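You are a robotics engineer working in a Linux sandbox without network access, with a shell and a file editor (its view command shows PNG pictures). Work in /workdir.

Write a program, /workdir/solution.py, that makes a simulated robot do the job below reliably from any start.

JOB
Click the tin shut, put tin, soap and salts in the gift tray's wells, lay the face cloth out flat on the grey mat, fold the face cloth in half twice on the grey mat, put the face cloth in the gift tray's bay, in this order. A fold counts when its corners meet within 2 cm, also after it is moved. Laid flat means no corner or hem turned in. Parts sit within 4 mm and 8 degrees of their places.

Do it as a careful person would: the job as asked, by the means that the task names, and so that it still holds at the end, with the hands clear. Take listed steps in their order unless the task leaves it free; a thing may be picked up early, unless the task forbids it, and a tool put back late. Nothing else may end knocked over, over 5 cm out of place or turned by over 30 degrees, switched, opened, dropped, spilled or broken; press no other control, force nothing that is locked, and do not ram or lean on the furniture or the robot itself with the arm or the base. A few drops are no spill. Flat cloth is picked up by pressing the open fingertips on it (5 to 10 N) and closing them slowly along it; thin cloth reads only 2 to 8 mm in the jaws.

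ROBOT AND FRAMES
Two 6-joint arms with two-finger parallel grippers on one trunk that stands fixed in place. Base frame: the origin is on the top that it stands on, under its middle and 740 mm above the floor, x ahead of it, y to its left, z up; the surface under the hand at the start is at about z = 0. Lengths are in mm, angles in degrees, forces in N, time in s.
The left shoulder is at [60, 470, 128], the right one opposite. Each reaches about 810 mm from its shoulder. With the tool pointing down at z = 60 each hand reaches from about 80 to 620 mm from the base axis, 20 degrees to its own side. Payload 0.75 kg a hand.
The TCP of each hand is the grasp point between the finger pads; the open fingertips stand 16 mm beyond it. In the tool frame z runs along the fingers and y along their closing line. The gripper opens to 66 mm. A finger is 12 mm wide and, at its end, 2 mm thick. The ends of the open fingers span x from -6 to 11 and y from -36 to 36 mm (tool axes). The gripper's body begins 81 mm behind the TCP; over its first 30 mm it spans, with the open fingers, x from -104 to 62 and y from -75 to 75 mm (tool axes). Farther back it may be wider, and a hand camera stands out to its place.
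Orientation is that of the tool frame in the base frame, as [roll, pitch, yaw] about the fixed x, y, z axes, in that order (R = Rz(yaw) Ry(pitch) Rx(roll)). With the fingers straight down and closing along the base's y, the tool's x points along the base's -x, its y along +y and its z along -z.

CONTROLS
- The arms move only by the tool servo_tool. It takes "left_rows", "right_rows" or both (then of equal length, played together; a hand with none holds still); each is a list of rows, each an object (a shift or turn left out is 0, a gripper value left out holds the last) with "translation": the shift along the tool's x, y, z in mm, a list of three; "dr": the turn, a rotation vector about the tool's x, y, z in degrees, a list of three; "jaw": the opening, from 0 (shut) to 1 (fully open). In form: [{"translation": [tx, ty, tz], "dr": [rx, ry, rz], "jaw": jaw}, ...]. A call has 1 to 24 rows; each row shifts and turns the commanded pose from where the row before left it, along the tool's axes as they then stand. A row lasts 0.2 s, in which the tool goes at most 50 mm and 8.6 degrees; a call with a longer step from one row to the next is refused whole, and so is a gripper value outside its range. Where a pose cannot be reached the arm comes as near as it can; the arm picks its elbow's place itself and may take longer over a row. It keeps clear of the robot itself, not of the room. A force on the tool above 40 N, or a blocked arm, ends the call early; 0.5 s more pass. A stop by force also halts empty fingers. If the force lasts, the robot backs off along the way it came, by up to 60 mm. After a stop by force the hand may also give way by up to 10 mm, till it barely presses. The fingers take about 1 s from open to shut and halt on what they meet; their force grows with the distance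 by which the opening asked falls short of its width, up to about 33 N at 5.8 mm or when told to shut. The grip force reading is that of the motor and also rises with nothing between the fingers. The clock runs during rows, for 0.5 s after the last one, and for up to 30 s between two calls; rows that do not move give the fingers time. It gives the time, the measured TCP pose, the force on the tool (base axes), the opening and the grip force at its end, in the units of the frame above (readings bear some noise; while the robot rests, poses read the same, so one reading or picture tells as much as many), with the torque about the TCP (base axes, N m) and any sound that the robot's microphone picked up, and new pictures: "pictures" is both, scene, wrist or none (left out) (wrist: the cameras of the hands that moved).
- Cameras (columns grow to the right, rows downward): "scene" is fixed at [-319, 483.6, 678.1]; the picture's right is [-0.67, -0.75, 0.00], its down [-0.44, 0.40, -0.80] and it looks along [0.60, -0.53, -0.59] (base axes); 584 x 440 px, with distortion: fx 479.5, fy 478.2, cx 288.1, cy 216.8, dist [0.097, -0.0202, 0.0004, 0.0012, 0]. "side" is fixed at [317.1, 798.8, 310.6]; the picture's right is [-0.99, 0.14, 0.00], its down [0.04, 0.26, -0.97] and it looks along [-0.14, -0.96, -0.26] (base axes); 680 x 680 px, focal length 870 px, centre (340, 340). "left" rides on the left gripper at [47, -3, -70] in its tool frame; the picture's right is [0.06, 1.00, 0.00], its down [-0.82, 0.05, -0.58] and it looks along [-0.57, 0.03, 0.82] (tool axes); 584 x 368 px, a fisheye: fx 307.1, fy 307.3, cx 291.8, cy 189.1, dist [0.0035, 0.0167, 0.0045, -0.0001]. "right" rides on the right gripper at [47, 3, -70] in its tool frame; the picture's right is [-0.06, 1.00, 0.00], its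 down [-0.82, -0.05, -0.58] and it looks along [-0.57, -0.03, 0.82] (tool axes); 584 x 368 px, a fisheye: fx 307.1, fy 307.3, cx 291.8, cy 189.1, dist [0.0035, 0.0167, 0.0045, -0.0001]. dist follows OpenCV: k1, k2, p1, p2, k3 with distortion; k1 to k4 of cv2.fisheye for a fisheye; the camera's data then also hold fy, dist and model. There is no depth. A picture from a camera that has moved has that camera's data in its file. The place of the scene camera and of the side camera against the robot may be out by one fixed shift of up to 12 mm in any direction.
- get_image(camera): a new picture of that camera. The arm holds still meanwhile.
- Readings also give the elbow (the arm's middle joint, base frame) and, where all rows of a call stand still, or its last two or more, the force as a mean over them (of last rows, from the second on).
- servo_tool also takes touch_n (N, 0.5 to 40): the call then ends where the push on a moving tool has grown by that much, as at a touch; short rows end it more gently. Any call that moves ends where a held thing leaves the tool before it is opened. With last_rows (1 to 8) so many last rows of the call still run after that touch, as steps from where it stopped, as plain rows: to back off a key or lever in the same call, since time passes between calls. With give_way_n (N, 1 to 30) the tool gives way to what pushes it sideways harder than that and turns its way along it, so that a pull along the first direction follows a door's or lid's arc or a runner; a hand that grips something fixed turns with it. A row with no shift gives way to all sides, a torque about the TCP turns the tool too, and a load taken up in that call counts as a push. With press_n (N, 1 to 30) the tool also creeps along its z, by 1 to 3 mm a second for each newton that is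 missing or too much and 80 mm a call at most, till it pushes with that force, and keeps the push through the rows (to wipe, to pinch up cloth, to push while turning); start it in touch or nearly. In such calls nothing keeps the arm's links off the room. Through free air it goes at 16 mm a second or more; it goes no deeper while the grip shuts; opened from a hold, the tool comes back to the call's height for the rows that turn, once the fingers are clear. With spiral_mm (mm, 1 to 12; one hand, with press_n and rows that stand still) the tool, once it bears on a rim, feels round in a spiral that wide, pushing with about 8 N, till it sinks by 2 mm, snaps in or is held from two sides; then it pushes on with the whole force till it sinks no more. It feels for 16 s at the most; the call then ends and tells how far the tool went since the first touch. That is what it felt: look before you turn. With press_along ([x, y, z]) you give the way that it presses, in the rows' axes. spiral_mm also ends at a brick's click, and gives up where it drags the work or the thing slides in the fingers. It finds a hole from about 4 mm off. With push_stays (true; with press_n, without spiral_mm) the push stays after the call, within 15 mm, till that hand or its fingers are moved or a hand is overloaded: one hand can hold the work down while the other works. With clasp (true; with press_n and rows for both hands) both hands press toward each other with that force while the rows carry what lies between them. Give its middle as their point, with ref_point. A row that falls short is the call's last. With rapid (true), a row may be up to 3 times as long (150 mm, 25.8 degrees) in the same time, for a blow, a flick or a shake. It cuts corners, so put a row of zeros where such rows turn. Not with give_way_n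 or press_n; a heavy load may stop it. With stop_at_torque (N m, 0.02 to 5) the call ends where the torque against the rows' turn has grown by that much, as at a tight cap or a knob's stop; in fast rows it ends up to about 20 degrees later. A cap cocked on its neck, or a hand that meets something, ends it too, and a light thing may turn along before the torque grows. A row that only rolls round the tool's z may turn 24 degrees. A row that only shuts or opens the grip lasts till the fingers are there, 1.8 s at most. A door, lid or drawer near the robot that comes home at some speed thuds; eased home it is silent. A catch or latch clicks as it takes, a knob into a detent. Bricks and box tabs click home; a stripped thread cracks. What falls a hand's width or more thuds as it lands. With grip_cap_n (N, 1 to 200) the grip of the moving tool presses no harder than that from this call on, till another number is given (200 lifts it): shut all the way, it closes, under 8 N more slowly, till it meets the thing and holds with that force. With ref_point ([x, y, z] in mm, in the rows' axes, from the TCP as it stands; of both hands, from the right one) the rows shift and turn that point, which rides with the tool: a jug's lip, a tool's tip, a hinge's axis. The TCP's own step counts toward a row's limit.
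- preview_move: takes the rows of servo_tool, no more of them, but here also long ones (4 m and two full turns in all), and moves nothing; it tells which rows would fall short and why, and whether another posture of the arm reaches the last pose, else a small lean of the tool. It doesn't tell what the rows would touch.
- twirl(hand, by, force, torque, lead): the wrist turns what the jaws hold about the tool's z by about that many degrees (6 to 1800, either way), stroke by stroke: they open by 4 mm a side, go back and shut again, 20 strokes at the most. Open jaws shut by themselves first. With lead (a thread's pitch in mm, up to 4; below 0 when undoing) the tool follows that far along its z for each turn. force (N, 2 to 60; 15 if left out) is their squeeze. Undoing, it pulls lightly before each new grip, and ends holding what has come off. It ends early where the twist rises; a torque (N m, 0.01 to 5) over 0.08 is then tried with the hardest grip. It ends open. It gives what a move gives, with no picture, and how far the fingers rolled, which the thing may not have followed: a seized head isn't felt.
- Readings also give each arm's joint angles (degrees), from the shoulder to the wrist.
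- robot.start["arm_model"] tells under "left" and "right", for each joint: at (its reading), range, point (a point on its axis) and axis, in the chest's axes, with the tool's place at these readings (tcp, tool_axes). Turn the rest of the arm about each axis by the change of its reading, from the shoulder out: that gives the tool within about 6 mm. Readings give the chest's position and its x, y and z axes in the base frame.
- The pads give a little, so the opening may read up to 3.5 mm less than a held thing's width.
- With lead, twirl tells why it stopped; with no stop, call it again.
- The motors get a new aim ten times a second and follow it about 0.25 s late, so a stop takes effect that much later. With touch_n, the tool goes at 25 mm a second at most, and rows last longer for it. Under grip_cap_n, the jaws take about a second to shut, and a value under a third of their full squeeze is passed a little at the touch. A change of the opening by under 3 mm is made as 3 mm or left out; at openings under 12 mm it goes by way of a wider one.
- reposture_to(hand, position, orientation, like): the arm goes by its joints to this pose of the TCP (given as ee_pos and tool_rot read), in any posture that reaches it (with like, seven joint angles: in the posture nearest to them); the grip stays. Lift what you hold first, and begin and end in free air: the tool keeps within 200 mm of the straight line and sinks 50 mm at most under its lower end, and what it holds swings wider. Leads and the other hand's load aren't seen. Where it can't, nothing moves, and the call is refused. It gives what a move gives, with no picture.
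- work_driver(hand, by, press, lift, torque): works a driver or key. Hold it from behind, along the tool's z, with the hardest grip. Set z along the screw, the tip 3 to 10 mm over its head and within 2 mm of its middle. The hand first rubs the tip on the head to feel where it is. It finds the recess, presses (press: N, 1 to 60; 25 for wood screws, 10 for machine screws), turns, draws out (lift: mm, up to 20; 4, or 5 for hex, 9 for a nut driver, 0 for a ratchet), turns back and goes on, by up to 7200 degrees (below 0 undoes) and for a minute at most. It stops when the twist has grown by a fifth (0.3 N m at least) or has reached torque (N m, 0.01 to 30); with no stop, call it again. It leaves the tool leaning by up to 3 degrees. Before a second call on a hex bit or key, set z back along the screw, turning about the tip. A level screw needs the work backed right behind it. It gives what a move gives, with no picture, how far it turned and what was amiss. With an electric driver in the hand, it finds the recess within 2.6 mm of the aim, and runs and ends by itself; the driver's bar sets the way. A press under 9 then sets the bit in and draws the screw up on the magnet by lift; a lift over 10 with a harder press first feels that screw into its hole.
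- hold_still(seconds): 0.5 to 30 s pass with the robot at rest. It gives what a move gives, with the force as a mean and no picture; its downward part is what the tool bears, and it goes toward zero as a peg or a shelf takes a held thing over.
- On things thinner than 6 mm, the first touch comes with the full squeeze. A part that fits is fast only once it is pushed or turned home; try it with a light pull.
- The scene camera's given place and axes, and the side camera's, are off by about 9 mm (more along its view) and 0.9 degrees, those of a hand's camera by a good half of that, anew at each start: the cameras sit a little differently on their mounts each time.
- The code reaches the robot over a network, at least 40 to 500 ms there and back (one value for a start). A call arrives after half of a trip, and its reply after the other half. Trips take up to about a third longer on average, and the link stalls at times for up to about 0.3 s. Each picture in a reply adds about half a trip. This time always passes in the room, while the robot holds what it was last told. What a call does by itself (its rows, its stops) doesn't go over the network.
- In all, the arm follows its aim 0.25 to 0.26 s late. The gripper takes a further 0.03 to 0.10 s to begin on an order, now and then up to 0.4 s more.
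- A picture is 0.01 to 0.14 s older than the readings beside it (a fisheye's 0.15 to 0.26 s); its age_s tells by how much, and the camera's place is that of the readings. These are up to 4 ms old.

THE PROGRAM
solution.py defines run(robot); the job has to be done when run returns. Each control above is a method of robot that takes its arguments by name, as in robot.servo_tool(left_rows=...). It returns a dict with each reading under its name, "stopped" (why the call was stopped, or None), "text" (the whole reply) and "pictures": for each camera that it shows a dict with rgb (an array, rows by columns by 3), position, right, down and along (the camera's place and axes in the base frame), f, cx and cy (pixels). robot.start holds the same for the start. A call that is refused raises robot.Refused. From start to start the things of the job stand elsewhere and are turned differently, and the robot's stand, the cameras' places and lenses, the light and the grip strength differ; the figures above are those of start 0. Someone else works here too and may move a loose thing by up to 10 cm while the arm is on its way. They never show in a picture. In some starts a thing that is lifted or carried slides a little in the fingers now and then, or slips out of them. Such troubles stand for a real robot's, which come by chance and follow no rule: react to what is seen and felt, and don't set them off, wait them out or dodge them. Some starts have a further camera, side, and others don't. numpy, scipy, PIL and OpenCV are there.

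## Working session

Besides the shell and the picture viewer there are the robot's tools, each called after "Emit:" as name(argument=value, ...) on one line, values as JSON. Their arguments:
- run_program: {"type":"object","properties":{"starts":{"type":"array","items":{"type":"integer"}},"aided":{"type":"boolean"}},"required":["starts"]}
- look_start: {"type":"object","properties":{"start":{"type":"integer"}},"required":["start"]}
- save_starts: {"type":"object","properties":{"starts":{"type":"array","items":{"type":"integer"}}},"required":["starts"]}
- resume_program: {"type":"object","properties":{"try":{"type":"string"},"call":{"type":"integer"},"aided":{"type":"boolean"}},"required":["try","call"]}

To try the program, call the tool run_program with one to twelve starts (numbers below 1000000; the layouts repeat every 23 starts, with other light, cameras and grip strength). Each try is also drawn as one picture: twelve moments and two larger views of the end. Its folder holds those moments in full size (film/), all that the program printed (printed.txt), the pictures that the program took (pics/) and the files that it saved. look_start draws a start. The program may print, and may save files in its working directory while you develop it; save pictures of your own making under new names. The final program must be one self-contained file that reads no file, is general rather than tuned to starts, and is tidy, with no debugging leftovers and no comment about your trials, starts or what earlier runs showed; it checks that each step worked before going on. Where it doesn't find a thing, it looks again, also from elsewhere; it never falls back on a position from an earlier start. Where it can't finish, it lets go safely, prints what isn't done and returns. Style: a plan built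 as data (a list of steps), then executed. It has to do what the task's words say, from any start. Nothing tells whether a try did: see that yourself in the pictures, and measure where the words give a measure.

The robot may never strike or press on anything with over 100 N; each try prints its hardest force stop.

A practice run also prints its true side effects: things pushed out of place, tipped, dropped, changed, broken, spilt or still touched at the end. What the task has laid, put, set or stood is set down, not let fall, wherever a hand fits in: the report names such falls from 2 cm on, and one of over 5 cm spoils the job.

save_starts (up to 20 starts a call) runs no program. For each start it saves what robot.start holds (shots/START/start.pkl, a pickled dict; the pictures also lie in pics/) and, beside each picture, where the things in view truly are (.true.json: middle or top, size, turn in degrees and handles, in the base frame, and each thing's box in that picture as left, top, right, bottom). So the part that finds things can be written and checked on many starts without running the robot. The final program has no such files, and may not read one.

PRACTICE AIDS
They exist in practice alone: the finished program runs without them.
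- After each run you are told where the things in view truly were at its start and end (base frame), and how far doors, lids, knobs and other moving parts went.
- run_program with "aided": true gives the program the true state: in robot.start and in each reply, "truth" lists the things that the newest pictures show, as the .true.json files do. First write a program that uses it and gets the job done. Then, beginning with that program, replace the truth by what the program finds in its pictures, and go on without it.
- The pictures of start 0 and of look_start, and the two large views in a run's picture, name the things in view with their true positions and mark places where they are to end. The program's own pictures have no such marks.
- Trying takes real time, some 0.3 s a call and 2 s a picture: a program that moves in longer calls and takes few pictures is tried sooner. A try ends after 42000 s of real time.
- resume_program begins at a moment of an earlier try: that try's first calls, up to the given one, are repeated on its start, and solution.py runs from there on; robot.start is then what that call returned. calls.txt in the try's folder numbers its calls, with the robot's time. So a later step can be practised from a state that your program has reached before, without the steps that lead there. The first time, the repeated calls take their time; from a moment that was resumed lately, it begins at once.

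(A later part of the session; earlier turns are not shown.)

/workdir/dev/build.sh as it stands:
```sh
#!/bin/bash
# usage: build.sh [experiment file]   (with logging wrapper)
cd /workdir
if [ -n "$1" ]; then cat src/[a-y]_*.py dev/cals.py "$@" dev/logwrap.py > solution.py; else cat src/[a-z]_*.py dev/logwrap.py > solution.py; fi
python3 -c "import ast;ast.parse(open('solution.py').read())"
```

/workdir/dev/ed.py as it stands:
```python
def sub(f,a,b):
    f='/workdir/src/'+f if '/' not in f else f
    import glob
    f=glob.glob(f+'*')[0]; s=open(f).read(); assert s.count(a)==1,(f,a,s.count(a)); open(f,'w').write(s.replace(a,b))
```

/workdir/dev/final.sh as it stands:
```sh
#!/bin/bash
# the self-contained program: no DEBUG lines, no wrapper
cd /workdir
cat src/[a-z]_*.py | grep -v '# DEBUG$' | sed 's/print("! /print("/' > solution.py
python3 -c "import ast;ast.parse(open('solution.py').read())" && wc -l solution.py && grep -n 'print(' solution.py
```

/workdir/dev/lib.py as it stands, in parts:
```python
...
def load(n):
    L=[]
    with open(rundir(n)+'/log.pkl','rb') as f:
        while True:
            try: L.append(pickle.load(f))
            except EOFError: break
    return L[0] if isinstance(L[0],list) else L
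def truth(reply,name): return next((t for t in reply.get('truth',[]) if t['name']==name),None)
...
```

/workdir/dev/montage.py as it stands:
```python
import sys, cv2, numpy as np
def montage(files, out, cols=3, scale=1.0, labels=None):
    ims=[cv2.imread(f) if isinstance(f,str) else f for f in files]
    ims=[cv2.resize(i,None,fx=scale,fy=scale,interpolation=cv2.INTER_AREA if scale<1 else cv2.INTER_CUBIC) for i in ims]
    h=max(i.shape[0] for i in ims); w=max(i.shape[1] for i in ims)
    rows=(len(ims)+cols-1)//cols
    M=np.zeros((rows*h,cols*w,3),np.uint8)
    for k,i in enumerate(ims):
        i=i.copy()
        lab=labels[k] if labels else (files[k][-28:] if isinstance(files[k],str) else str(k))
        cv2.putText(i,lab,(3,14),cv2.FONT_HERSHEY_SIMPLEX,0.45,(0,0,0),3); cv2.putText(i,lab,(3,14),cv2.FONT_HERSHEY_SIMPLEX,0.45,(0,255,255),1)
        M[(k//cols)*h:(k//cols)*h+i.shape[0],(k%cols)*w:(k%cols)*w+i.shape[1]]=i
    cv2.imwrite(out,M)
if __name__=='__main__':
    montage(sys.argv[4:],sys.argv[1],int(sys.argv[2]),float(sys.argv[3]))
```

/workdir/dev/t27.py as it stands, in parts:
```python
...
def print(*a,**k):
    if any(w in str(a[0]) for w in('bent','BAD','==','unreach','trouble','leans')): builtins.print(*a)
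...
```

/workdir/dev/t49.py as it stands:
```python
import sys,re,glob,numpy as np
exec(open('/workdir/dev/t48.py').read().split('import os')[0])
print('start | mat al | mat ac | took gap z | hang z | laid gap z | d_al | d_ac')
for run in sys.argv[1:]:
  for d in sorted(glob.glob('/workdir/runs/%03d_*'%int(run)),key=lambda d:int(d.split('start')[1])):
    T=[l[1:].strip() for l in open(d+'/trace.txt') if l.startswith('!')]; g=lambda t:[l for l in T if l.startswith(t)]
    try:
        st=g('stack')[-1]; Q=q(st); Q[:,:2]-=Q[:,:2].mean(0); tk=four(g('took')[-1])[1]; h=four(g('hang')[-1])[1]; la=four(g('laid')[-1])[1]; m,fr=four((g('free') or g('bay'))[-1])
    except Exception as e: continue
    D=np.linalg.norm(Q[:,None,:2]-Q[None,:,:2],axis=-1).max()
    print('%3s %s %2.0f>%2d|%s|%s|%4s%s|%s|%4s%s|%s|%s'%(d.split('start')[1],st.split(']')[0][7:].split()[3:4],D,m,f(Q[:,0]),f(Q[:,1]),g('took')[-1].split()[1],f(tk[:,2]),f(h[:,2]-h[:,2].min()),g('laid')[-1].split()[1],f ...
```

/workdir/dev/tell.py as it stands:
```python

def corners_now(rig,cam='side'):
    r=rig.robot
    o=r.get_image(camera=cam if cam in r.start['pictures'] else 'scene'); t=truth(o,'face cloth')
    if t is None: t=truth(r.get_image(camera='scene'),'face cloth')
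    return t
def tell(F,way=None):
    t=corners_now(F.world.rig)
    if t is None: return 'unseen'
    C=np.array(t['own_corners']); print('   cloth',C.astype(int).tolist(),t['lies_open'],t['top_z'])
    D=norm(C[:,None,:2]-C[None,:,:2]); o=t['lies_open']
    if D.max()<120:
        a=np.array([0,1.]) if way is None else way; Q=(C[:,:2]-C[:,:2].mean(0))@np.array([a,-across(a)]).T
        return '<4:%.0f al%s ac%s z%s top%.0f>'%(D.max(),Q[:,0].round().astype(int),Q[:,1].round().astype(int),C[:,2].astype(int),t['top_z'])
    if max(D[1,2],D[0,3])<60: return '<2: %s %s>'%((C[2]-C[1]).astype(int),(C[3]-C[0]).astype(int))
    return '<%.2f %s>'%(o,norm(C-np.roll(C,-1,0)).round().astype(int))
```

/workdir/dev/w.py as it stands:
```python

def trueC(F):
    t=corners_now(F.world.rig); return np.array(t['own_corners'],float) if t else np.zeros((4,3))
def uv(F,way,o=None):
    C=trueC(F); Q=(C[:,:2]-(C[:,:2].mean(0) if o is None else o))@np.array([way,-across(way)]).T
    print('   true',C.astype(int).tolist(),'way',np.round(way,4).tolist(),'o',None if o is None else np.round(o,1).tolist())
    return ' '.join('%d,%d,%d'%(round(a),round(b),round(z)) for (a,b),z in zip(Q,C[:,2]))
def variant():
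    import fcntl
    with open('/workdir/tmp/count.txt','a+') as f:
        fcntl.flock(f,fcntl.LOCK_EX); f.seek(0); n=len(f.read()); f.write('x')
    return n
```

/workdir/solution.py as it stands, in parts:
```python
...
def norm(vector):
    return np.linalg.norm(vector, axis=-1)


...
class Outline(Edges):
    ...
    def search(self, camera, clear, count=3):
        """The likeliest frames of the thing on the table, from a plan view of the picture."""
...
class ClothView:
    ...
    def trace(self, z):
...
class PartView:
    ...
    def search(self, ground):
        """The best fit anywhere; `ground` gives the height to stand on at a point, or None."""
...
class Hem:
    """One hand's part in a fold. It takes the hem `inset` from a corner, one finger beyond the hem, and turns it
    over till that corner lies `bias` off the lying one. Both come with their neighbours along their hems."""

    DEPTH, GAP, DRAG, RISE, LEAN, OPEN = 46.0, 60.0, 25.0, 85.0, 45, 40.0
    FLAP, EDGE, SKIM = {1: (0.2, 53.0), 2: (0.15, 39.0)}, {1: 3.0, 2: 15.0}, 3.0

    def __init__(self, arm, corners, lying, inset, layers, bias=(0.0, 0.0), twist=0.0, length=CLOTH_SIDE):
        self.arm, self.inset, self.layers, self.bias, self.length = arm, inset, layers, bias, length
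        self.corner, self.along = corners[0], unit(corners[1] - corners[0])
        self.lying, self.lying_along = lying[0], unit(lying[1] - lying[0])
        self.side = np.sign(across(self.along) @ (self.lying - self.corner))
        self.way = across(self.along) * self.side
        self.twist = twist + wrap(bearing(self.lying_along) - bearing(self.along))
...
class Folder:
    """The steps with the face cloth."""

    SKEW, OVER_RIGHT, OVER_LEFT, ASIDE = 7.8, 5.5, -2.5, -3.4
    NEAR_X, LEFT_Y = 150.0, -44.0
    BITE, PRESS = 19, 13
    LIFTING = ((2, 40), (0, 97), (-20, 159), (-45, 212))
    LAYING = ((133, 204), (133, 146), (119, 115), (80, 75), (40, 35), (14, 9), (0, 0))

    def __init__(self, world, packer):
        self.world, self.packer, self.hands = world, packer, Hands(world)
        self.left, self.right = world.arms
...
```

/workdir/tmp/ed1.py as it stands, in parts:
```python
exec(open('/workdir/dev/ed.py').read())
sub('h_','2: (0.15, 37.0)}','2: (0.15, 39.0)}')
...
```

```bash
cd /workdir; cat > tmp/edit.py <<'E'
exec(open('/workdir/dev/ed.py').read())
sub('i_','SKEW, OVER_RIGHT, OVER_LEFT, ASIDE = 7.8, 5.5, -2.5, -3.4','SKEW, OVER_RIGHT, OVER_LEFT, ASIDE = 7.1, 5.5, -2.5, -1.6')
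sub('h_','2: (0.15, 39.0)}','2: (0.15, 41.0)}')
E
python3 tmp/edit.py; : > tmp/count.txt; dev/build.sh dev/tell.py dev/w.py dev/snap.py src/z_plan.py dev/e28.py; grep -n 'SKEW, OVER' solution.py
```

```text
1873:    SKEW, OVER_RIGHT, OVER_LEFT, ASIDE = 7.1, 5.5, -2.5, -1.6
```

Emit:
run_program(starts=[368,371,372,375,377,379,380,382,385,386,389,390], aided=true)

```text
start 368: the program ran to its end; ended at 473 s after 203 calls; force stops 0; side effects: none; picture: runs/074_start368/film.png
truly, at the start (base frame, mm): scrub tin middle [314.0, 137.0, 23.0], turned 147.0 degrees; soap bar middle [282.0, 269.0, 20.0], turned 139.0 degrees; bath salt tube middle [228.0, 189.0, 37.0], turned 147.0 degrees; tin lid middle [364.0, 220.0, 12.0], turned 147.0 degrees; face cloth middle [283.0, -546.0, 22.0], its own corners [[252.0, -615.0, 6.0], [335.0, -558.0, 3.0], [316.0, -409.0, 3.0], [188.0, -594.0, 5.0]], 33% lying open; grey mat top [185.0, -160.0, 0.0], turned 90.0 degrees; gift tray's bay top [300.0, 209.0, 6.0], turned 147.0 degrees; gift tray middle [278.0, 174.0, 12.0], turned 147.0 degrees; cotton bud pot middle [675.0, -430.0, 48.0], turned -75.0 degrees
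truly, at the end (base frame, mm): scrub tin middle [277.0, 49.0, 29.0], turned 143.0 degrees; soap bar middle [216.0, 90.0, 28.0], turned 147.0 degrees; bath salt tube middle [156.0, 126.0, 37.0], turned 147.0 degrees; tin lid middle [277.0, 49.0, 44.0], turned 148.0 degrees; face cloth middle [296.0, 201.0, 21.0], its own corners [[305.0, 283.0, 38.0], [309.0, 298.0, 28.0], [307.0, 295.0, 17.0], [292.0, 284.0, 9.0]], 25% lying open; grey mat top [185.0, -160.0, 0.0], turned 90.0 degrees; gift tray's bay top [300.0, 209.0, 6.0], turned 147.0 degrees; gift tray middle [278.0, 174.0, 12.0], turned 147.0 degrees
wall 699 s |

start 371: the program ran to its end; ended at 391 s after 187 calls; force stops 0; side effects: none; picture: runs/074_start371/film.png
truly, at the start (base frame, mm): scrub tin middle [267.0, 243.0, 23.0], turned -96.0 degrees; soap bar middle [164.0, 155.0, 20.0], turned -104.0 degrees; bath salt tube middle [259.0, 143.0, 37.0], turned -96.0 degrees; tin lid middle [170.0, 250.0, 12.0], turned -96.0 degrees; face cloth middle [283.0, -552.0, 21.0], its own corners [[271.0, -627.0, 5.0], [336.0, -551.0, 3.0], [284.0, -411.0, 3.0], [194.0, -623.0, 4.0]], 34% lying open; grey mat top [185.0, -210.0, 0.0], turned 90.0 degrees; gift tray's bay top [209.0, 198.0, 6.0], turned -96.0 degrees; gift tray middle [250.0, 194.0, 12.0], turned -96.0 degrees
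truly, at the end (base frame, mm): scrub tin middle [362.0, 250.0, 29.0], turned -95.0 degrees; soap bar middle [353.0, 176.0, 28.0], turned -96.0 degrees; bath salt tube middle [348.0, 108.0, 37.0], turned -96.0 degrees; tin lid middle [362.0, 250.0, 44.0], turned -94.0 degrees; face cloth middle [206.0, 190.0, 18.0], its own corners [[162.0, 266.0, 34.0], [157.0, 275.0, 21.0], [155.0, 269.0, 14.0], [155.0, 261.0, 9.0]], 26% lying open; grey mat top [185.0, -210.0, 0.0], turned 90.0 degrees; gift tray's bay top [209.0, 198.0, 6.0], turned -96.0 degrees; gift tray middle [250.0, 194.0, 12.0], turned -96.0 degrees
wall 692 s |

start 372: the program ran to its end; ended at 615 s after 252 calls; force stops 0; side effects: none; picture: runs/074_start372/film.png
truly, at the start (base frame, mm): scrub tin middle [204.0, 263.0, 23.0], turned -86.0 degrees; soap bar middle [118.0, 158.0, 20.0], turned -94.0 degrees; bath salt tube middle [213.0, 163.0, 37.0], turned -86.0 degrees; tin lid middle [108.0, 254.0, 12.0], turned -86.0 degrees; face cloth middle [310.0, -505.0, 20.0], its own corners [[286.0, -575.0, 4.0], [364.0, -515.0, 3.0], [335.0, -363.0, 3.0], [205.0, -560.0, 4.0]], 35% lying open; grey mat top [185.0, -210.0, 0.0], turned 90.0 degrees; gift tray's bay top [155.0, 209.0, 6.0], turned -86.0 degrees; gift tray middle [196.0, 212.0, 12.0], turned -86.0 degrees; cotton bud pot middle [675.0, -480.0, 48.0], turned -75.0 degrees; jar candle middle [665.0, -600.0, 45.0], turned -100.0 degrees
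truly, at the end (base frame, mm): scrub tin middle [296.0, 289.0, 29.0], turned -90.0 degrees; soap bar middle [301.0, 215.0, 28.0], turned -86.0 degrees; bath salt tube middle [307.0, 146.0, 37.0], turned -87.0 degrees; tin lid middle [296.0, 289.0, 44.0], turned -86.0 degrees; face cloth middle [161.0, 211.0, 21.0], its own corners [[103.0, 273.0, 30.0], [104.0, 286.0, 21.0], [113.0, 289.0, 15.0], [115.0, 281.0, 10.0]], 25% lying open; grey mat top [185.0, -210.0, 0.0], turned 90.0 degrees; gift tray's bay top [155.0, 210.0, 6.0], turned -86.0 degrees; gift tray middle [196.0, 213.0, 12.0], turned -86.0 degrees; cotton bud pot middle [675.0, -480.0, 48.0], turned -75.0 degrees
wall 825 s |

start 375: the program ran to its end; ended at 410 s after 190 calls; force stops 0; side effects: none; picture: runs/074_start375/film.png
truly, at the start (base frame, mm): scrub tin middle [304.0, 177.0, 23.0], turned -175.0 degrees; soap bar middle [198.0, 263.0, 20.0], turned 177.0 degrees; bath salt tube middle [204.0, 167.0, 37.0], turned -175.0 degrees; tin lid middle [294.0, 274.0, 12.0], turned -175.0 degrees; face cloth middle [316.0, -575.0, 21.0], its own corners [[284.0, -648.0, 5.0], [366.0, -592.0, 3.0], [358.0, -439.0, 3.0], [211.0, -613.0, 5.0]], 34% lying open; grey mat top [185.0, -210.0, 0.0], turned 90.0 degrees; gift tray's bay top [250.0, 226.0, 6.0], turned -175.0 degrees; gift tray middle [253.0, 185.0, 12.0], turned -175.0 degrees
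truly, at the end (base frame, mm): scrub tin middle [329.0, 85.0, 29.0], turned -179.0 degrees; soap bar middle [253.0, 78.0, 28.0], turned -175.0 degrees; bath salt tube middle [186.0, 73.0, 37.0], turned -176.0 degrees; tin lid middle [329.0, 85.0, 44.0], turned -176.0 degrees; face cloth middle [245.0, 212.0, 19.0], its own corners [[188.0, 282.0, 30.0], [183.0, 292.0, 19.0], [188.0, 285.0, 14.0], [187.0, 273.0, 9.0]], 26% lying open; grey mat top [185.0, -210.0, 0.0], turned 90.0 degrees; gift tray's bay top [250.0, 226.0, 6.0], turned -175.0 degrees; gift tray middle [253.0, 185.0, 12.0], turned -175.0 degrees; cotton bud pot middle [675.0, -480.0, 48.0], turned -75.0 degrees
wall 705 s |

start 377: the program ran to its end; ended at 440 s after 191 calls; force stops 0; side effects: none; picture: runs/074_start377/film.png
truly, at the start (base frame, mm): scrub tin middle [299.0, 244.0, 23.0], turned -136.0 degrees; soap bar middle [163.0, 243.0, 20.0], turned -144.0 degrees; bath salt tube middle [229.0, 173.0, 37.0], turned -136.0 degrees; tin lid middle [230.0, 312.0, 12.0], turned -136.0 degrees; face cloth middle [305.0, -537.0, 21.0], its own corners [[285.0, -610.0, 7.0], [361.0, -547.0, 3.0], [327.0, -397.0, 3.0], [213.0, -598.0, 4.0]], 34% lying open; grey mat top [185.0, -210.0, 0.0], turned 90.0 degrees; gift tray's bay top [226.0, 247.0, 6.0], turned -136.0 degrees; gift tray middle [255.0, 218.0, 12.0], turned -136.0 degrees
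truly, at the end (base frame, mm): scrub tin middle [393.0, 182.0, 29.0], turned -127.0 degrees; soap bar middle [353.0, 119.0, 28.0], turned -122.0 degrees; bath salt tube middle [317.0, 61.0, 37.0], turned -132.0 degrees; tin lid middle [393.0, 182.0, 44.0], turned -123.0 degrees; face cloth middle [233.0, 196.0, 21.0], its own corners [[226.0, 283.0, 30.0], [226.0, 294.0, 18.0], [224.0, 288.0, 12.0], [223.0, 277.0, 9.0]], 26% lying open; grey mat top [185.0, -210.0, 0.0], turned 90.0 degrees; gift tray's bay top [233.0, 204.0, 6.0], turned -122.0 degrees; gift tray middle [268.0, 182.0, 12.0], turned -122.0 degrees; cotton bud pot middle [675.0, -480.0, 48.0], turned -75.0 degrees
wall 687 s |

start 379: the program ran to its end; ended at 410 s after 184 calls; force stops 0; side effects: none; picture: runs/074_start379/film.png
truly, at the start (base frame, mm): scrub tin middle [231.0, 211.0, 23.0], turned -39.0 degrees; soap bar middle [249.0, 76.0, 20.0], turned -47.0 degrees; bath salt tube middle [311.0, 150.0, 37.0], turned -39.0 degrees; tin lid middle [172.0, 134.0, 12.0], turned -39.0 degrees; face cloth middle [285.0, -480.0, 23.0], its own corners [[284.0, -554.0, 6.0], [335.0, -471.0, 3.0], [251.0, -342.0, 3.0], [225.0, -563.0, 4.0]], 31% lying open; grey mat top [185.0, -210.0, 0.0], turned 90.0 degrees; gift tray's bay top [237.0, 138.0, 6.0], turned -39.0 degrees; gift tray middle [263.0, 170.0, 12.0], turned -39.0 degrees
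truly, at the end (base frame, mm): scrub tin middle [276.0, 295.0, 29.0], turned -43.0 degrees; soap bar middle [334.0, 248.0, 28.0], turned -39.0 degrees; bath salt tube middle [388.0, 206.0, 37.0], turned -40.0 degrees; tin lid middle [276.0, 295.0, 44.0], turned -39.0 degrees; face cloth middle [235.0, 140.0, 20.0], its own corners [[235.0, 221.0, 34.0], [236.0, 236.0, 23.0], [237.0, 235.0, 17.0], [231.0, 229.0, 12.0]], 26% lying open; grey mat top [185.0, -210.0, 0.0], turned 90.0 degrees; gift tray's bay top [237.0, 138.0, 6.0], turned -39.0 degrees; gift tray middle [263.0, 170.0, 12.0], turned -39.0 degrees
wall 652 s |

start 380: the program ran to its end; ended at 426 s after 180 calls; force stops 0; side effects: none; picture: runs/074_start380/film.png
truly, at the start (base frame, mm): scrub tin middle [222.0, 262.0, 23.0], turned -75.0 degrees; soap bar middle [156.0, 144.0, 20.0], turned -83.0 degrees; bath salt tube middle [249.0, 166.0, 37.0], turned -75.0 degrees; tin lid middle [129.0, 236.0, 12.0], turned -75.0 degrees; face cloth middle [309.0, -542.0, 23.0], its own corners [[299.0, -616.0, 5.0], [359.0, -537.0, 3.0], [291.0, -402.0, 3.0], [231.0, -619.0, 4.0]], 32% lying open; grey mat top [185.0, -210.0, 0.0], turned 90.0 degrees; gift tray's bay top [183.0, 201.0, 6.0], turned -75.0 degrees; gift tray middle [223.0, 211.0, 12.0], turned -75.0 degrees
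truly, at the end (base frame, mm): scrub tin middle [309.0, 304.0, 29.0], turned -77.0 degrees; soap bar middle [326.0, 232.0, 28.0], turned -76.0 degrees; bath salt tube middle [345.0, 165.0, 37.0], turned -74.0 degrees; tin lid middle [309.0, 304.0, 44.0], turned -81.0 degrees; face cloth middle [186.0, 186.0, 19.0], its own corners [[131.0, 245.0, 30.0], [103.0, 243.0, 15.0], [120.0, 256.0, 16.0], [120.0, 244.0, 10.0]], 27% lying open; grey mat top [185.0, -210.0, 0.0], turned 90.0 degrees; gift tray's bay top [183.0, 201.0, 6.0], turned -75.0 degrees; gift tray middle [223.0, 211.0, 12.0], turned -75.0 degrees; cotton bud pot middle [675.0, -480.0, 48.0], turned -75.0 degrees
wall 712 s |

start 382: the program ran to its end; ended at 603 s after 257 calls; force stops 0; side effects: none; picture: runs/074_start382/film.png
truly, at the start (base frame, mm): scrub tin middle [348.0, 163.0, 23.0], turned 146.0 degrees; soap bar middle [318.0, 296.0, 20.0], turned 138.0 degrees; bath salt tube middle [264.0, 217.0, 37.0], turned 146.0 degrees; tin lid middle [400.0, 245.0, 12.0], turned 146.0 degrees; face cloth middle [316.0, -392.0, 22.0], its own corners [[303.0, -464.0, 8.0], [368.0, -389.0, 3.0], [295.0, -251.0, 3.0], [242.0, -471.0, 4.0]], 33% lying open; grey mat top [185.0, -110.0, 0.0], turned 90.0 degrees; gift tray's bay top [336.0, 235.0, 6.0], turned 146.0 degrees; gift tray middle [313.0, 201.0, 12.0], turned 146.0 degrees
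truly, at the end (base frame, mm): scrub tin middle [309.0, 77.0, 29.0], turned 145.0 degrees; soap bar middle [247.0, 120.0, 28.0], turned 146.0 degrees; bath salt tube middle [190.0, 157.0, 37.0], turned 154.0 degrees; tin lid middle [309.0, 77.0, 44.0], turned 147.0 degrees; face cloth middle [319.0, 228.0, 18.0], its own corners [[337.0, 309.0, 31.0], [341.0, 322.0, 23.0], [336.0, 325.0, 16.0], [323.0, 317.0, 9.0]], 26% lying open; grey mat top [185.0, -110.0, 0.0], turned 90.0 degrees; gift tray's bay top [335.0, 236.0, 6.0], turned 146.0 degrees; gift tray middle [312.0, 202.0, 12.0], turned 146.0 degrees; cotton bud pot middle [675.0, -380.0, 48.0], turned -75.0 degrees; jar candle middle [665.0, -500.0, 45.0], turned -100.0 degrees
wall 863 s |

start 385: the program ran to its end; ended at 517 s after 222 calls; force stops 0; side effects: none; picture: runs/074_start385/film.png
truly, at the start (base frame, mm): scrub tin middle [308.0, 34.0, 23.0], turned 135.0 degrees; soap bar middle [306.0, 170.0, 20.0], turned 127.0 degrees; bath salt tube middle [236.0, 104.0, 37.0], turned 135.0 degrees; tin lid middle [375.0, 104.0, 12.0], turned 135.0 degrees; face cloth middle [287.0, -554.0, 23.0], its own corners [[284.0, -629.0, 5.0], [332.0, -543.0, 3.0], [251.0, -418.0, 3.0], [218.0, -635.0, 4.0]], 31% lying open; grey mat top [185.0, -210.0, 0.0], turned 90.0 degrees; gift tray's bay top [310.0, 107.0, 6.0], turned 135.0 degrees; cotton bud pot middle [675.0, -480.0, 48.0], turned -75.0 degrees; jar candle middle [665.0, -600.0, 45.0], turned -100.0 degrees
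truly, at the end (base frame, mm): scrub tin middle [256.0, -45.0, 29.0], turned 135.0 degrees; soap bar middle [204.0, 6.0, 28.0], turned 135.0 degrees; bath salt tube middle [153.0, 55.0, 37.0], turned 135.0 degrees; tin lid middle [256.0, -45.0, 44.0], turned 135.0 degrees; face cloth middle [310.0, 104.0, 21.0], its own corners [[312.0, 191.0, 36.0], [315.0, 198.0, 15.0], [324.0, 193.0, 13.0], [318.0, 188.0, 9.0]], 26% lying open; grey mat top [185.0, -210.0, 0.0], turned 90.0 degrees; gift tray's bay top [311.0, 106.0, 6.0], turned 135.0 degrees; gift tray middle [282.0, 77.0, 12.0], turned 135.0 degrees
wall 735 s |

start 386: the program ran to its end; ended at 471 s after 191 calls; force stops 0; side effects: none; picture: runs/074_start386/film.png
truly, at the start (base frame, mm): scrub tin middle [299.0, 141.0, 23.0], turned 91.0 degrees; soap bar middle [391.0, 241.0, 20.0], turned 83.0 degrees; bath salt tube middle [295.0, 241.0, 37.0], turned 91.0 degrees; tin lid middle [396.0, 145.0, 12.0], turned 91.0 degrees; face cloth middle [273.0, -495.0, 21.0], its own corners [[248.0, -567.0, 7.0], [328.0, -507.0, 3.0], [301.0, -355.0, 3.0], [182.0, -551.0, 6.0]], 34% lying open; grey mat top [185.0, -160.0, 0.0], turned 90.0 degrees; gift tray's bay top [351.0, 192.0, 6.0], turned 91.0 degrees; gift tray middle [310.0, 191.0, 12.0], turned 91.0 degrees; cotton bud pot middle [675.0, -430.0, 48.0], turned -75.0 degrees
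truly, at the end (base frame, mm): scrub tin middle [205.0, 121.0, 29.0], turned 88.0 degrees; soap bar middle [205.0, 196.0, 28.0], turned 92.0 degrees; bath salt tube middle [202.0, 265.0, 37.0], turned 92.0 degrees; tin lid middle [205.0, 121.0, 44.0], turned 91.0 degrees; face cloth middle [345.0, 181.0, 18.0], its own corners [[291.0, 247.0, 31.0], [290.0, 261.0, 24.0], [298.0, 261.0, 17.0], [287.0, 249.0, 15.0]], 26% lying open; grey mat top [185.0, -160.0, 0.0], turned 90.0 degrees; gift tray's bay top [351.0, 192.0, 6.0], turned 91.0 degrees; gift tray middle [310.0, 191.0, 12.0], turned 91.0 degrees; cotton bud pot middle [675.0, -430.0, 48.0], turned -75.0 degrees
wall 715 s |

start 389: the program ran to its end; ended at 463 s after 208 calls; force stops 0; side effects: none; picture: runs/074_start389/film.png
truly, at the start (base frame, mm): scrub tin middle [278.0, 207.0, 23.0], turned -171.0 degrees; soap bar middle [167.0, 285.0, 20.0], turned -179.0 degrees; bath salt tube middle [180.0, 190.0, 37.0], turned -171.0 degrees; tin lid middle [262.0, 302.0, 12.0], turned -171.0 degrees; face cloth middle [271.0, -425.0, 22.0], its own corners [[253.0, -497.0, 7.0], [325.0, -427.0, 3.0], [278.0, -285.0, 3.0], [185.0, -492.0, 5.0]], 33% lying open; grey mat top [135.0, -160.0, 0.0], turned 90.0 degrees; gift tray's bay top [221.0, 252.0, 6.0], turned -171.0 degrees; gift tray middle [227.0, 211.0, 12.0], turned -171.0 degrees; cotton bud pot middle [625.0, -430.0, 48.0], turned -75.0 degrees
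truly, at the end (base frame, mm): scrub tin middle [309.0, 116.0, 29.0], turned -176.0 degrees; soap bar middle [235.0, 104.0, 28.0], turned -171.0 degrees; bath salt tube middle [167.0, 94.0, 37.0], turned -172.0 degrees; tin lid middle [309.0, 116.0, 44.0], turned -171.0 degrees; face cloth middle [222.0, 247.0, 21.0], its own corners [[164.0, 305.0, 34.0], [154.0, 312.0, 21.0], [155.0, 311.0, 15.0], [155.0, 299.0, 12.0]], 26% lying open; grey mat top [135.0, -160.0, 0.0], turned 90.0 degrees; gift tray's bay top [221.0, 252.0, 6.0], turned -171.0 degrees; gift tray middle [227.0, 211.0, 12.0], turned -171.0 degrees; cotton bud pot middle [625.0, -430.0, 48.0], turned -75.0 degrees; jar candle middle [615.0, -550.0, 45.0], turned -100.0 degrees
wall 779 s |

start 390: the program ran to its end; ended at 493 s after 195 calls; force stops 0; side effects: none; picture: runs/074_start390/film.png
truly, at the start (base frame, mm): scrub tin middle [305.0, 186.0, 23.0], turned -144.0 degrees; soap bar middle [170.0, 205.0, 20.0], turned -152.0 degrees; bath salt tube middle [225.0, 126.0, 37.0], turned -144.0 degrees; tin lid middle [246.0, 263.0, 12.0], turned -144.0 degrees; face cloth middle [366.0, -539.0, 22.0], its own corners [[317.0, -595.0, 5.0], [410.0, -564.0, 3.0], [430.0, -411.0, 3.0], [266.0, -567.0, 4.0]], 32% lying open; grey mat top [185.0, -210.0, 0.0], turned 90.0 degrees; gift tray's bay top [233.0, 199.0, 6.0], turned -144.0 degrees; gift tray middle [257.0, 166.0, 12.0], turned -144.0 degrees
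truly, at the end (base frame, mm): scrub tin middle [373.0, 119.0, 29.0], turned -150.0 degrees; soap bar middle [311.0, 76.0, 28.0], turned -144.0 degrees; bath salt tube middle [257.0, 36.0, 37.0], turned -144.0 degrees; tin lid middle [373.0, 119.0, 44.0], turned -145.0 degrees; face cloth middle [237.0, 188.0, 20.0], its own corners [[155.0, 211.0, 33.0], [142.0, 212.0, 18.0], [146.0, 213.0, 11.0], [153.0, 202.0, 9.0]], 26% lying open; grey mat top [185.0, -210.0, 0.0], turned 90.0 degrees; gift tray's bay top [233.0, 199.0, 6.0], turned -144.0 degrees; gift tray middle [257.0, 166.0, 12.0], turned -144.0 degrees; cotton bud pot middle [675.0, -480.0, 48.0], turned -75.0 degrees
wall 770 s |
```

```bash
cd /workdir; T=free python3 dev/t48.py 74; python3 dev/t49.py 74; grep -h could runs/074_*/trace.txt; cat dev/t58.py
```

```text
start variant         | fold1 R(s,x) L(s,x) | max c0-c1 | c2-c3 | mov-lie  z0 || bay max ...
368                 |  9   5   3 -13 || 25: -22   7 |  5  12 | -8   8 z31 || 22: -15   4 | 17   8 |  5   6 z38
371                 | 13  11   8 -13 || 15: -13   2 |  0   9 | -4   6 z27 || 14:  -8   6 |  8   0 |  6   4 z34
372                 |  9   7   7 -12 || 18: -14   3 |  5   9 | -8   3 z24 || 19: -12  -3 |  8  -1 | -4 -11 z30
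375                 |  9   6   6 -11 || 14: -13   4 |  6   9 | -2   6 z23 || 19: -10   4 | 12   3 |  8  -2 z30
377                 |  9   6   3 -10 || 14: -13   5 |  4   7 | -2   3 z24 || 17: -10   5 | 10  -5 |  6  -1 z30
379                 |  9   7   3 -10 || 16: -14   3 |  5   8 | -4   6 z24 || 15: -12   8 |  8   1 | -2   4 z34
380                 | 12  22   8   1 || 23:  -3  24 |  8  -2 |-12  -4 z25 || 28:  -5  28 | 11   3 | -5  -4 z30
382                 | 10   9   4 -11 || 21: -18   3 |  4  10 | -8   8 z23 || 19: -12   3 | 15   5 |  0  11 z31
385                 | 12  10   8 -11 || 15: -11   5 |  8   9 | -6  -1 z23 || 13:  -7   3 |  8   2 | -2  -8 z36
386                 |  9   8   3 -11 || 20: -20   1 |  5  10 | -6   2 z22 || 16: -14   0 | 11  12 | -0  -2 z31
389                 | 12  11   6  -9 || 13: -12   6 |  6   7 | -2   6 z23 || 13:  -9   9 | 12   2 |  2   4 z34
390                 |  9  10   6  -6 || 15: -12   9 |  7   4 | -2   4 z23 || 15:  -8  10 | 13   1 |  4   2 z33
start | mat al | mat ac | took gap z | hang z | laid gap z | d_al | d_ac
368 ['-90.'] 25>22|-16   6   6   2|  7   1   2 -10|12.2 35  34  24  18| 16  18   5   0| 8.2 51  52  39  26| 10   4  -0 -14| -2   0  -1   3
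371 ['-109.'] 15>14| -7   5   3  -1|  6   0   0  -8|11.7 42  40  26  12| 28  29  14   0|10.3 54  53  39  24|  6   2  -2  -6| -2  -2  -2   6
372 ['-89.'] 18>19|-12   2   6   2|  2   0   4  -6|10.9 46  44  32   5| 41  39  30   0|10.2 60  58  48  15|  4   2  -0  -4| -8  -4   2  12
375 ['-90.'] 14>19| -8   5   4  -2|  5   1   2  -7|10.8 37  30  22  10| 27  17  10   0| 8.9 50  40  34  23|  7   4  -2  -8| -4  -4   0   6
377 ['-91.'] 13>17| -7   6   3  -1|  3   0   3  -6|13.4 45  43  18  11| 34  36   3   0| 8.6 58  61  28  23|  5   2  -1  -7| -1  -3  -5   9
379 ['-90.'] 16>15|-10   4   4   0|  5   2   1  -7|12.6 38  40  35  11| 27  30  24   0|11.2 55  58  52  27|  2   0   0  -4|  1  -4  -2   5
380 ['-88.'] 24>28| -8  -3  10   1|  9 -14   1   3|11.6 24  28  22  16|  7  11   6   0|10.0 37  41  35  28|  3   3  -2  -4|  3  -2   3  -2
382 ['-97.'] 21>19|-12   5   6   1|  7   2   0 -10|11.0 33  34  31  13| 20  21  19   0| 9.0 47  48  45  26|  6   1   1  -9| -0   2  -3   2
385 ['-91.'] 15>13| -8   3   7  -1|  2  -3   5  -4|13.3 48  22  16  13| 35   9   3   0|11.5 66  40  33  30|  3  -1  -2  -2| -5  -3   0   7
386 ['-92.'] 20>16|-14   6   6   2|  0   0   4  -6|12.0 46  45  33  16| 31  30  17   0|10.6 61  60  47  30|  6   0   0  -6| -2  -2   2   0
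389 ['-93.'] 13>13| -7   5   4  -2|  6  -0   1  -6|12.0 37  41  33  19| 17  21  14   0|10.9 49  53  46  31|  4   1   1  -5|  1  -2  -2   3
390 ['-87.'] 15>15| -8   6   4  -2|  6  -2   0  -4|12.7 45  46  15  12| 35  38   2   0|10.3 58  60  23  23|  6   0   0  -6|  0  -2   0   3
# things that jump between two sightings while no hand is near them
exec(open('/workdir/dev/lib.py').read())
for run in map(int,sys.argv[1:]):
  for d in sorted(glob.glob('/workdir/runs/%03d_*'%run)):
    L=load(d); last={}; near={}; out=[]
    for i,r in enumerate(L):
        o=r['out']
        if not isinstance(o,dict): continue
        for n,(p,_) in last.items():
            for h in('left','right'):
                if h+'_ee_pos' in o:
                    e=np.array(o[h+'_ee_pos']); big=n in('face cloth','gift tray')
                    if e[2]<(50 if big else 70) and norm(e[:2]-p[:2])<(260 if big else 50): near[n]=True
        for t in o.get('truth',[]):
            n=t['name']; p=t.get('centre') or t.get('middle') or t.get('top')
            if p is None: continue
            p=np.array(p,float)
            if n in last and norm(p[:2]-last[n][0][:2])>12 and not near.get(n) and abs(p[2]-last[n][0][2])<1.5 and not (p[2]>50): out.append('%s #%d-%d %s'%(n,last[n][1],i,(p-last[n][0]).round()))
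            last[n]=(p,i); near[n]=False
    out=[x for x in out if 'well' not in x and 'bay' not in x]
    if out: print(d.split('/')[-1],out[:4])
print(list(last))
```

```bash
cd /workdir; python3 - <<'E'
import pickle,numpy as np,sys
sys.path.insert(0,'dev')
from lib import *
L=load('runs/074_start377')
last=None
for i,c in enumerate(L):
    try: t=truth(c['out'] if 'out' in c else c,'gift tray')
    except Exception as e: t=None
    if t:
        k=(tuple(t['centre'][:2]),t['yaw'])
        if k!=last: print(i,c.get('name'),k)
        last=k; li=i
E
grep -n 'tray\|! step\|sits\|again' runs/074_start377/trace.txt | cut -c1-150 | head -60
```

```text
0 start ((255.0, 218.0), -136.0)
74 servo_tool ((267.0, 182.0), -122.0)
75 servo_tool ((268.0, 182.0), -122.0)
36:   tray 217 0.86 [-1.4  0.4]
42:   tray 245 0.90 [ 1.6 -0.5]
48:   tray 134 0.66 [-0.6  0.3]
51:   tray 79 0.70 [-0.4 -0.8]
60:   tray 93 0.79 [1.2 0.9]
80:   tray 104 0.55 [-0.3  0.3]
83:   tray 88 0.57 [-0.2 -0.4]
92:   tray 73 0.66 [1.1 0. ]
104:   tray 116 0.82 [-0.   0.2]
105:!  sits the tin 0.97 [ 0.  -1.   1.5] -0.0
107:   tray 179 0.81 [-1.1  0.2]
110:   tray 129 0.73 [0.  0.2]
119:   tray 56 0.71 [ 0.4 -0.8]
131:   tray 93 0.78 [0.3 0.2]
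132:!  sits the soap 0.97 [ 0.7 -1.3  2. ] 0.0
134:   tray 126 0.82 [ 0.1 -0.1]
137:   tray 111 0.80 [-0.1 -0.1]
146:   tray 52 0.87 [ 36.  -45.3]
147:   tray 51 0.85 [-12.2 -15.7]
148:   tray 67 0.61 [16.9 34.4]
149:   tray 5 0.06 [18.2 -9.7]
150:   tray 3 0.06 [ 2.6 -9.5]
153:   tray 18 0.60 [ 29.9 -20.3]
154:   tray 3 0.12 [ 3.1 -0.8]
161:! again the salts
163:   tray 179 0.95 [14.6 34.6]
166:   tray 165 0.83 [ 0.8 -0.3]
169:   tray 126 0.67 [ 0.1 -0.4]
178:   tray 44 0.83 [1.1 0.2]
191:   tray 71 0.92 [-0.2 -0.4]
192:!  sits the salts 0.93 [-1.3 -1.5  2.3] -0.0
194:! step lay 231
324:   tray 175 0.96 [-1.6  1.3]
```

```bash
cd /workdir; sed -n 134,194p runs/074_start377/trace.txt | cut -c1-190; sed -n 1,30p dev/lib.py
```

```text
   tray 126 0.82 [ 0.1 -0.1]
   spot the salts 0.94 [50.4 14.3  6. ]
#69 t172.9 w264 L [225.1 167.7  95.1] F[-2.  5.  1.] g65.9/0 ['left'] 
   tray 111 0.80 [-0.1 -0.1]
   spot the salts 0.92 [50. 14.  6.]
#70 t175.0 w266 L [225.8 167.7  58.2] F[ 0. -1.  4.] g44.9/0  
#71 t176.1 w267 L [225.8 169.4  50.8] F[-1.  0.  2.] g44.9/0  
#72 t177.2 w268 L [227.1 168.3  48.5] F[-0. -1.  4.] g44.9/0  
#73 t178.9 w272 L [227.  168.4  48.1] F[ 0. -1.  6.] g23.5/31 ['left'] 
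   in jaws 0.91 [ 0.8 -0.7 -4.8] 23.5
#74 t181.9 w278 L [267.9  84.2  78. ] F[-6.  9.  0.] g23.3/31 ['left'] 
   in jaws 0.91 [ 3.6 -0.1 20.9] 23.3
   tray 52 0.87 [ 36.  -45.3]
   tray 51 0.85 [-12.2 -15.7]
   tray 67 0.61 [16.9 34.4]
   tray 5 0.06 [18.2 -9.7]
   tray 3 0.06 [ 2.6 -9.5]
#75 t185.3 w284 L [267.8  41.2 101.5] F[-3.  9. -1.] g23.3/31 ['left'] 
   in jaws 0.93 [-0.  -0.1 -0.3] 23.3
   tray 18 0.60 [ 29.9 -20.3]
   tray 3 0.12 [ 3.1 -0.8]
#76 t189.4 w291 L [221.4 238.9 102.1] F[ 3. -5. -1.] g23.3/32 ['left'] 
   in jaws 0.93 [-0.4  0.   1.6] 23.3
#77 t191.1 w293 L [222.2 238.4  77.8] F[ 1. -0.  3.] g23.3/31  
#78 t192.2 w295 L [222.7 238.5  69.7] F[-0. -0.  3.] g23.3/31  
#79 t193.3 w297 L [222.3 239.   68.9] F[ 0. -2.  4.] g37.4/0  
#80 t194.6 w298 L [223.  238.2 111. ] F[ 0. -1. -5.] g37.4/0  
! again the salts
#81 t199.5 w302 L [147.1 245.3 167.7] F[ 3. -3. -2.] g65.9/0 ['left'] 
   tray 179 0.95 [14.6 34.6]
   spot the salts 0.94 [-35.1 -69.5   6. ]
#82 t203.5 w306 L [216.3 277.2 108.6] F[ 0. -1.  4.] g65.9/0 ['left'] 
   tray 165 0.83 [ 0.8 -0.3]
   spot the salts 0.94 [-34.  -69.9   6. ]
#83 t205.4 w308 L [224.9 243.6  93.2] F[-2.  5. -0.] g65.9/0 ['left'] 
   tray 126 0.67 [ 0.1 -0.4]
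   spot the salts 0.93 [-34.2 -70.    6. ]
#84 t207.3 w309 L [225.1 243.9  57.7] F[ 1. -0.  3.] g44.9/0  
#85 t208.5 w310 L [225.2 243.8  52. ] F[1. 1. 4.] g44.9/0  
#86 t209.6 w311 L [225.5 243.9  47.2] F[ 1. -0.  4.] g44.9/0  
#87 t211.3 w313 L [225.3 243.8  46.4] F[ 2. -1.  7.] g23.3/31 ['left'] 
   in jaws 0.96 [ 0.8 -0.1 -3.9] 23.3
#88 t215.9 w319 L [317.6  57.3  77.4] F[-6.  8. -1.] g23.3/31 ['left'] 
   in jaws 0.95 [0.1 0.  2.9] 23.3
   tray 44 0.83 [1.1 0.2]
#89 t217.2 w320 L [316.   56.7  75.4] F[ 4. -6. -0.] g23.3/31  
#90 t218.4 w321 L [315.9  57.1  72.9] F[ 2. -3.  1.] g23.3/31  
#91 t219.5 w322 L [316.4  56.6  70. ] F[-1. -1.  1.] g23.3/31  
#92 t224.6 w327 L [315.9  56.   63.8] F[ 5. -7.  0.] g23.3/31  
   felt [-0.3 -0.2 -4.2  0.2 -0.   0.2] [ 4.6 -7.2  0.1]
#93 t225.7 w328 L [315.8  57.   59.3] F[-2.  3. -0.] g23.3/31  
   half [-0.3  0.8 -8.7 -0.2 -0.1 -0.1] [-2.2  3.4 -0.5]
#94 t226.8 w329 L [316.4  56.3  50.9] F[-1.  2.  1.] g23.3/30  
   down [  0.3   0.1 -17.1   0.3   0.1  -0. ] [-1.2  2.1  0.9]
#95 t227.9 w330 L [316.2  56.7  50.4] F[-3.  5.  0.] g37.4/0  
#96 t229.4 w331 L [316.7  55.1 109.1] F[ 1. -1. -6.] g37.4/0  
#97 t230.9 w333 L [307.7  85.5 116.6] F[ 6. -9.  1.] g65.9/0 ['left'] 
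   tray 71 0.92 [-0.2 -0.4]
!  sits the salts 0.93 [-1.3 -1.5  2.3] -0.0
   snap 6 97
! step lay 231
import os
if os.path.exists('/workdir/tmp/m1.png'): os.remove('/workdir/tmp/m1.png')
import sys,glob,pickle,json; sys.path.insert(0,'/workdir/dev')
for _f in sorted(glob.glob('/workdir/src/[a-y]_*.py')): exec(compile(open(_f).read(),_f,'exec'))
from montage import montage
np.set_printoptions(suppress=True,linewidth=200,precision=2)
def rundir(n): return glob.glob('/workdir/runs/%03d_*'%n)[0] if isinstance(n,int) else n
def load(n):
    L=[]
    with open(rundir(n)+'/log.pkl','rb') as f:
        while True:
            try: L.append(pickle.load(f))
            except EOFError: break
    return L[0] if isinstance(L[0],list) else L
def truth(reply,name): return next((t for t in reply.get('truth',[]) if t['name']==name),None)
def bgr(a): return np.ascontiguousarray(a[...,::-1])
class FakeRobot:
    def __init__(s,start): s.start=start
def read_cal(path):
    return eval([l for l in open(path+'/trace.txt') if l.startswith('CAL')][-1][4:])
def cam_of(L,k,side,cal):
    arm=Arm(side,L[0]['out']); o,m=cal[side[0].upper()]; arm.offsets=np.array(o); arm.mount=np.array(m); arm.update(L[k]['out'])
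    c=Camera(L[k]['out']['pictures'][side]); c.place=arm.true_tool()@arm.mount; return c
def draw_view(v,im=None):
    c=v.camera; im=bgr(c.rgb).copy() if im is None else im
    for p,o in zip(c.pixels(raised(v.outline,3)),v.open): 
        x,y=np.round(p).astype(int)
        if 0<=y<im.shape[0] and 0<=x<im.shape[1]: im[y,x]=(0,255,0) if o else (0,0,255)
    for k in v.corners():
        a,b=np.round(c.pixels(raised([k.point,k.inside(30)],3))).astype(int); cv2.line(im,tuple(a),tuple(b),(255,0,0),1); cv2.putText(im,'%.1f'%k.flaw,tuple(a),0,.45,(255,255,255),1)
```

```bash
cd /workdir; awk '/! step/{f=1} f' runs/074_start380/trace.txt | grep '^!' | cut -c1-230
```

```text
! step lay 196
!  sheet 0.73 [254. 288. 278. 206.] 36.3 True <0.76 [131 268 273 275]>
!  sheet 1.00 [279. 279. 280. 282.] 4.9 True <1.00 [275 274 275 277]>
!  place [-15. -12.] 2 3
!  plan 36 [(16, 45, 4), (0, 45, 8)] 2,-277,3 -273,-267,4 -271,7,3 5,0,5
!  corner [-1.7  0.8]
!  corner [-5.   5.5]
!  took [4.1, 7.0] [array([-4., -7.,  4.]), array([-3.,  0.,  2.])] -23,-276,3 -264,-262,6 -258,-1,7 -20,3,5
!  taut [array([388.9, -53.1,   6.5]), array([ 390.8, -275.1,   12.5])] -7,-276,3 -245,-261,17 -239,5,11 2,2,5
!  corner [-2.9  1.9]
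!  corner [7.5 2.3]
!  apex ['38.5', '48.1'] -9,-278,3 -156,-266,107 -151,2,98 -1,0,5
!  down [array([ 1.,  0., -0.]), array([1., 1., 1.])] -9,-278,3 -68,-264,37 -53,4,38 -1,0,5
!  open -9,-278,3 -36,-243,63 -13,-3,48 -1,0,6
!  done -9,-278,3 13,-266,10 0,8,14 -1,0,4 <0.52 [ 27 274  13 278]>
!  strip [286. 139. 280. 144.] 5.1
!  plan 10 [(0, 45, 8)] -285,24,3 -274,1,10 1,-2,14 -7,0,4
!  corner [-1.3 -7.2]
!  took [7.8] [array([2., 2., 4.])] -283,33,8 -290,8,28 -26,-7,14 -35,-5,4
!  taut [array([ 190.3, -313.3,   17.1])] -258,29,22 -263,3,39 -1,-6,14 -10,-5,4
!  corner [-5.9 -4.9]
!  apex ['40.2'] -154,31,112 -131,3,133 2,0,14 -7,1,4
!  down [array([-1.,  1., -0.])] -53,21,39 -13,-6,24 2,-1,12 -7,1,4
!  open -20,11,38 -12,-14,20 2,-1,14 -6,1,4
!  done -14,9,27 -12,-16,12 2,-1,10 -6,1,4 <4:25 al[-7 -5 10  2] ac[ 11 -14   0   3] z[27 12 10  4] top43>
!  wiped -14,7,25 -11,-16,12 2,-1,10 -6,1,4 <4:23 al[-7 -4 10  2] ac[ 10 -14   1   3] z[25 12 10  4] top43>
!  square [140. 151. 146. 143.] 10.4
!  stack [150. -98.   0. -88.  13.  -0.] [-4.2  0.5] -17,22,25 -12,-1,12 1,14,10 -8,16,4
!  took 11.6 [ 9. -4. 10.] <4:18 al[-4 -4  8  0] ac[10 -4 -3 -4] z[24 28 22 16] top42>
!  hang 10.0 <4:17 al[-5 -3  9 -1] ac[ 8 -5 -1 -3] z[204 208 203 197] top221> [254. 162. 223. -76.  13.   3.] [140. 230.  19. -76.  13.   3.]
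!  laid 10.0 <4:16 al[-2 -5  8 -1] ac[ 9 -3 -3 -2] z[37 41 35 28] top50>
!  free <4:28 al[-5  0  8 -3] ac[ 12 -16   4   1] z[30 15 16 10] top46>
!  bay <4:28 al[-5  0  8 -3] ac[ 12 -16   4   1] z[30 15 16 10] top46> [15. -4.]
!  square [139. 141. 140. 145.] 8.2
```

```bash
cd /workdir; cp tmp/src_072/*.py src/; dev/final.sh >/dev/null; cmp solution.py tmp/final_072.py && echo restored; python3 - <<'E'
import glob,re,collections,numpy as np
n=0;ev=collections.defaultdict(list)
for d in sorted(glob.glob('runs/0[3-7]*_*')):
    try: T=open(d+'/trace.txt').read().splitlines()
    except: continue
    if not any('in jaws' in l for l in T): continue
    n+=1; part=None; first=False
    for i,l in enumerate(T):
        m=re.match(r'   spot the (\w+ ?\w*) ',l)
        m=re.match(r'   in jaws ([\d.-]+) \[(.*?)\] ([\d.]+)',l)
        if m:
            v=np.array(m[2].split(),float); g=float(m[3]); closing=not re.search(r'\.\d?\s*\] F',T[i-1]) 
            z=float(re.search(r'\[\s*\S+\s+\S+\s+(\S+)\s*\]',T[i-1])[1]) if T[i-1].startswith('#') else 0
            if z>58 and (np.linalg.norm(v[[0,2]])>5 or g<10): ev['gone' if g<10 else 'salts' if g<30 else 'soap' if g<45 else 'tin/lid'].append('%s:%d,%d'%(d[5:8]+'/'+d.split('start')[1],v[0],v[2]))
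print(n)
for k,v in ev.items(): print(k,len(v),*v)
E
```

```text
restored
143
gone 17 035/23:6,-3 042/49:0,23 050/69:4,104 050/83:11,-10 051/101:0,0 051/104:5,32 065/167:6,3 065/171:0,0 065/174:4,-6 066/199:11,-15 066/199:0,-10 066/199:-4,5 066/199:0,-3 066/199:0,-6 067/218:3,-1 071/279:8,4 071/291:-1,22
tin/lid 7 042/46:3,-4 042/46:-2,4 042/46:3,-3 042/46:-2,7 042/46:1,-14 042/47:0,6 065/180:2,-5
salts 7 042/59:0,6 065/169:0,7 066/202:0,15 067/218:0,6 067/218:0,-5 068/235:0,5 074/377:3,20
soap 1 074/389:0,5
```

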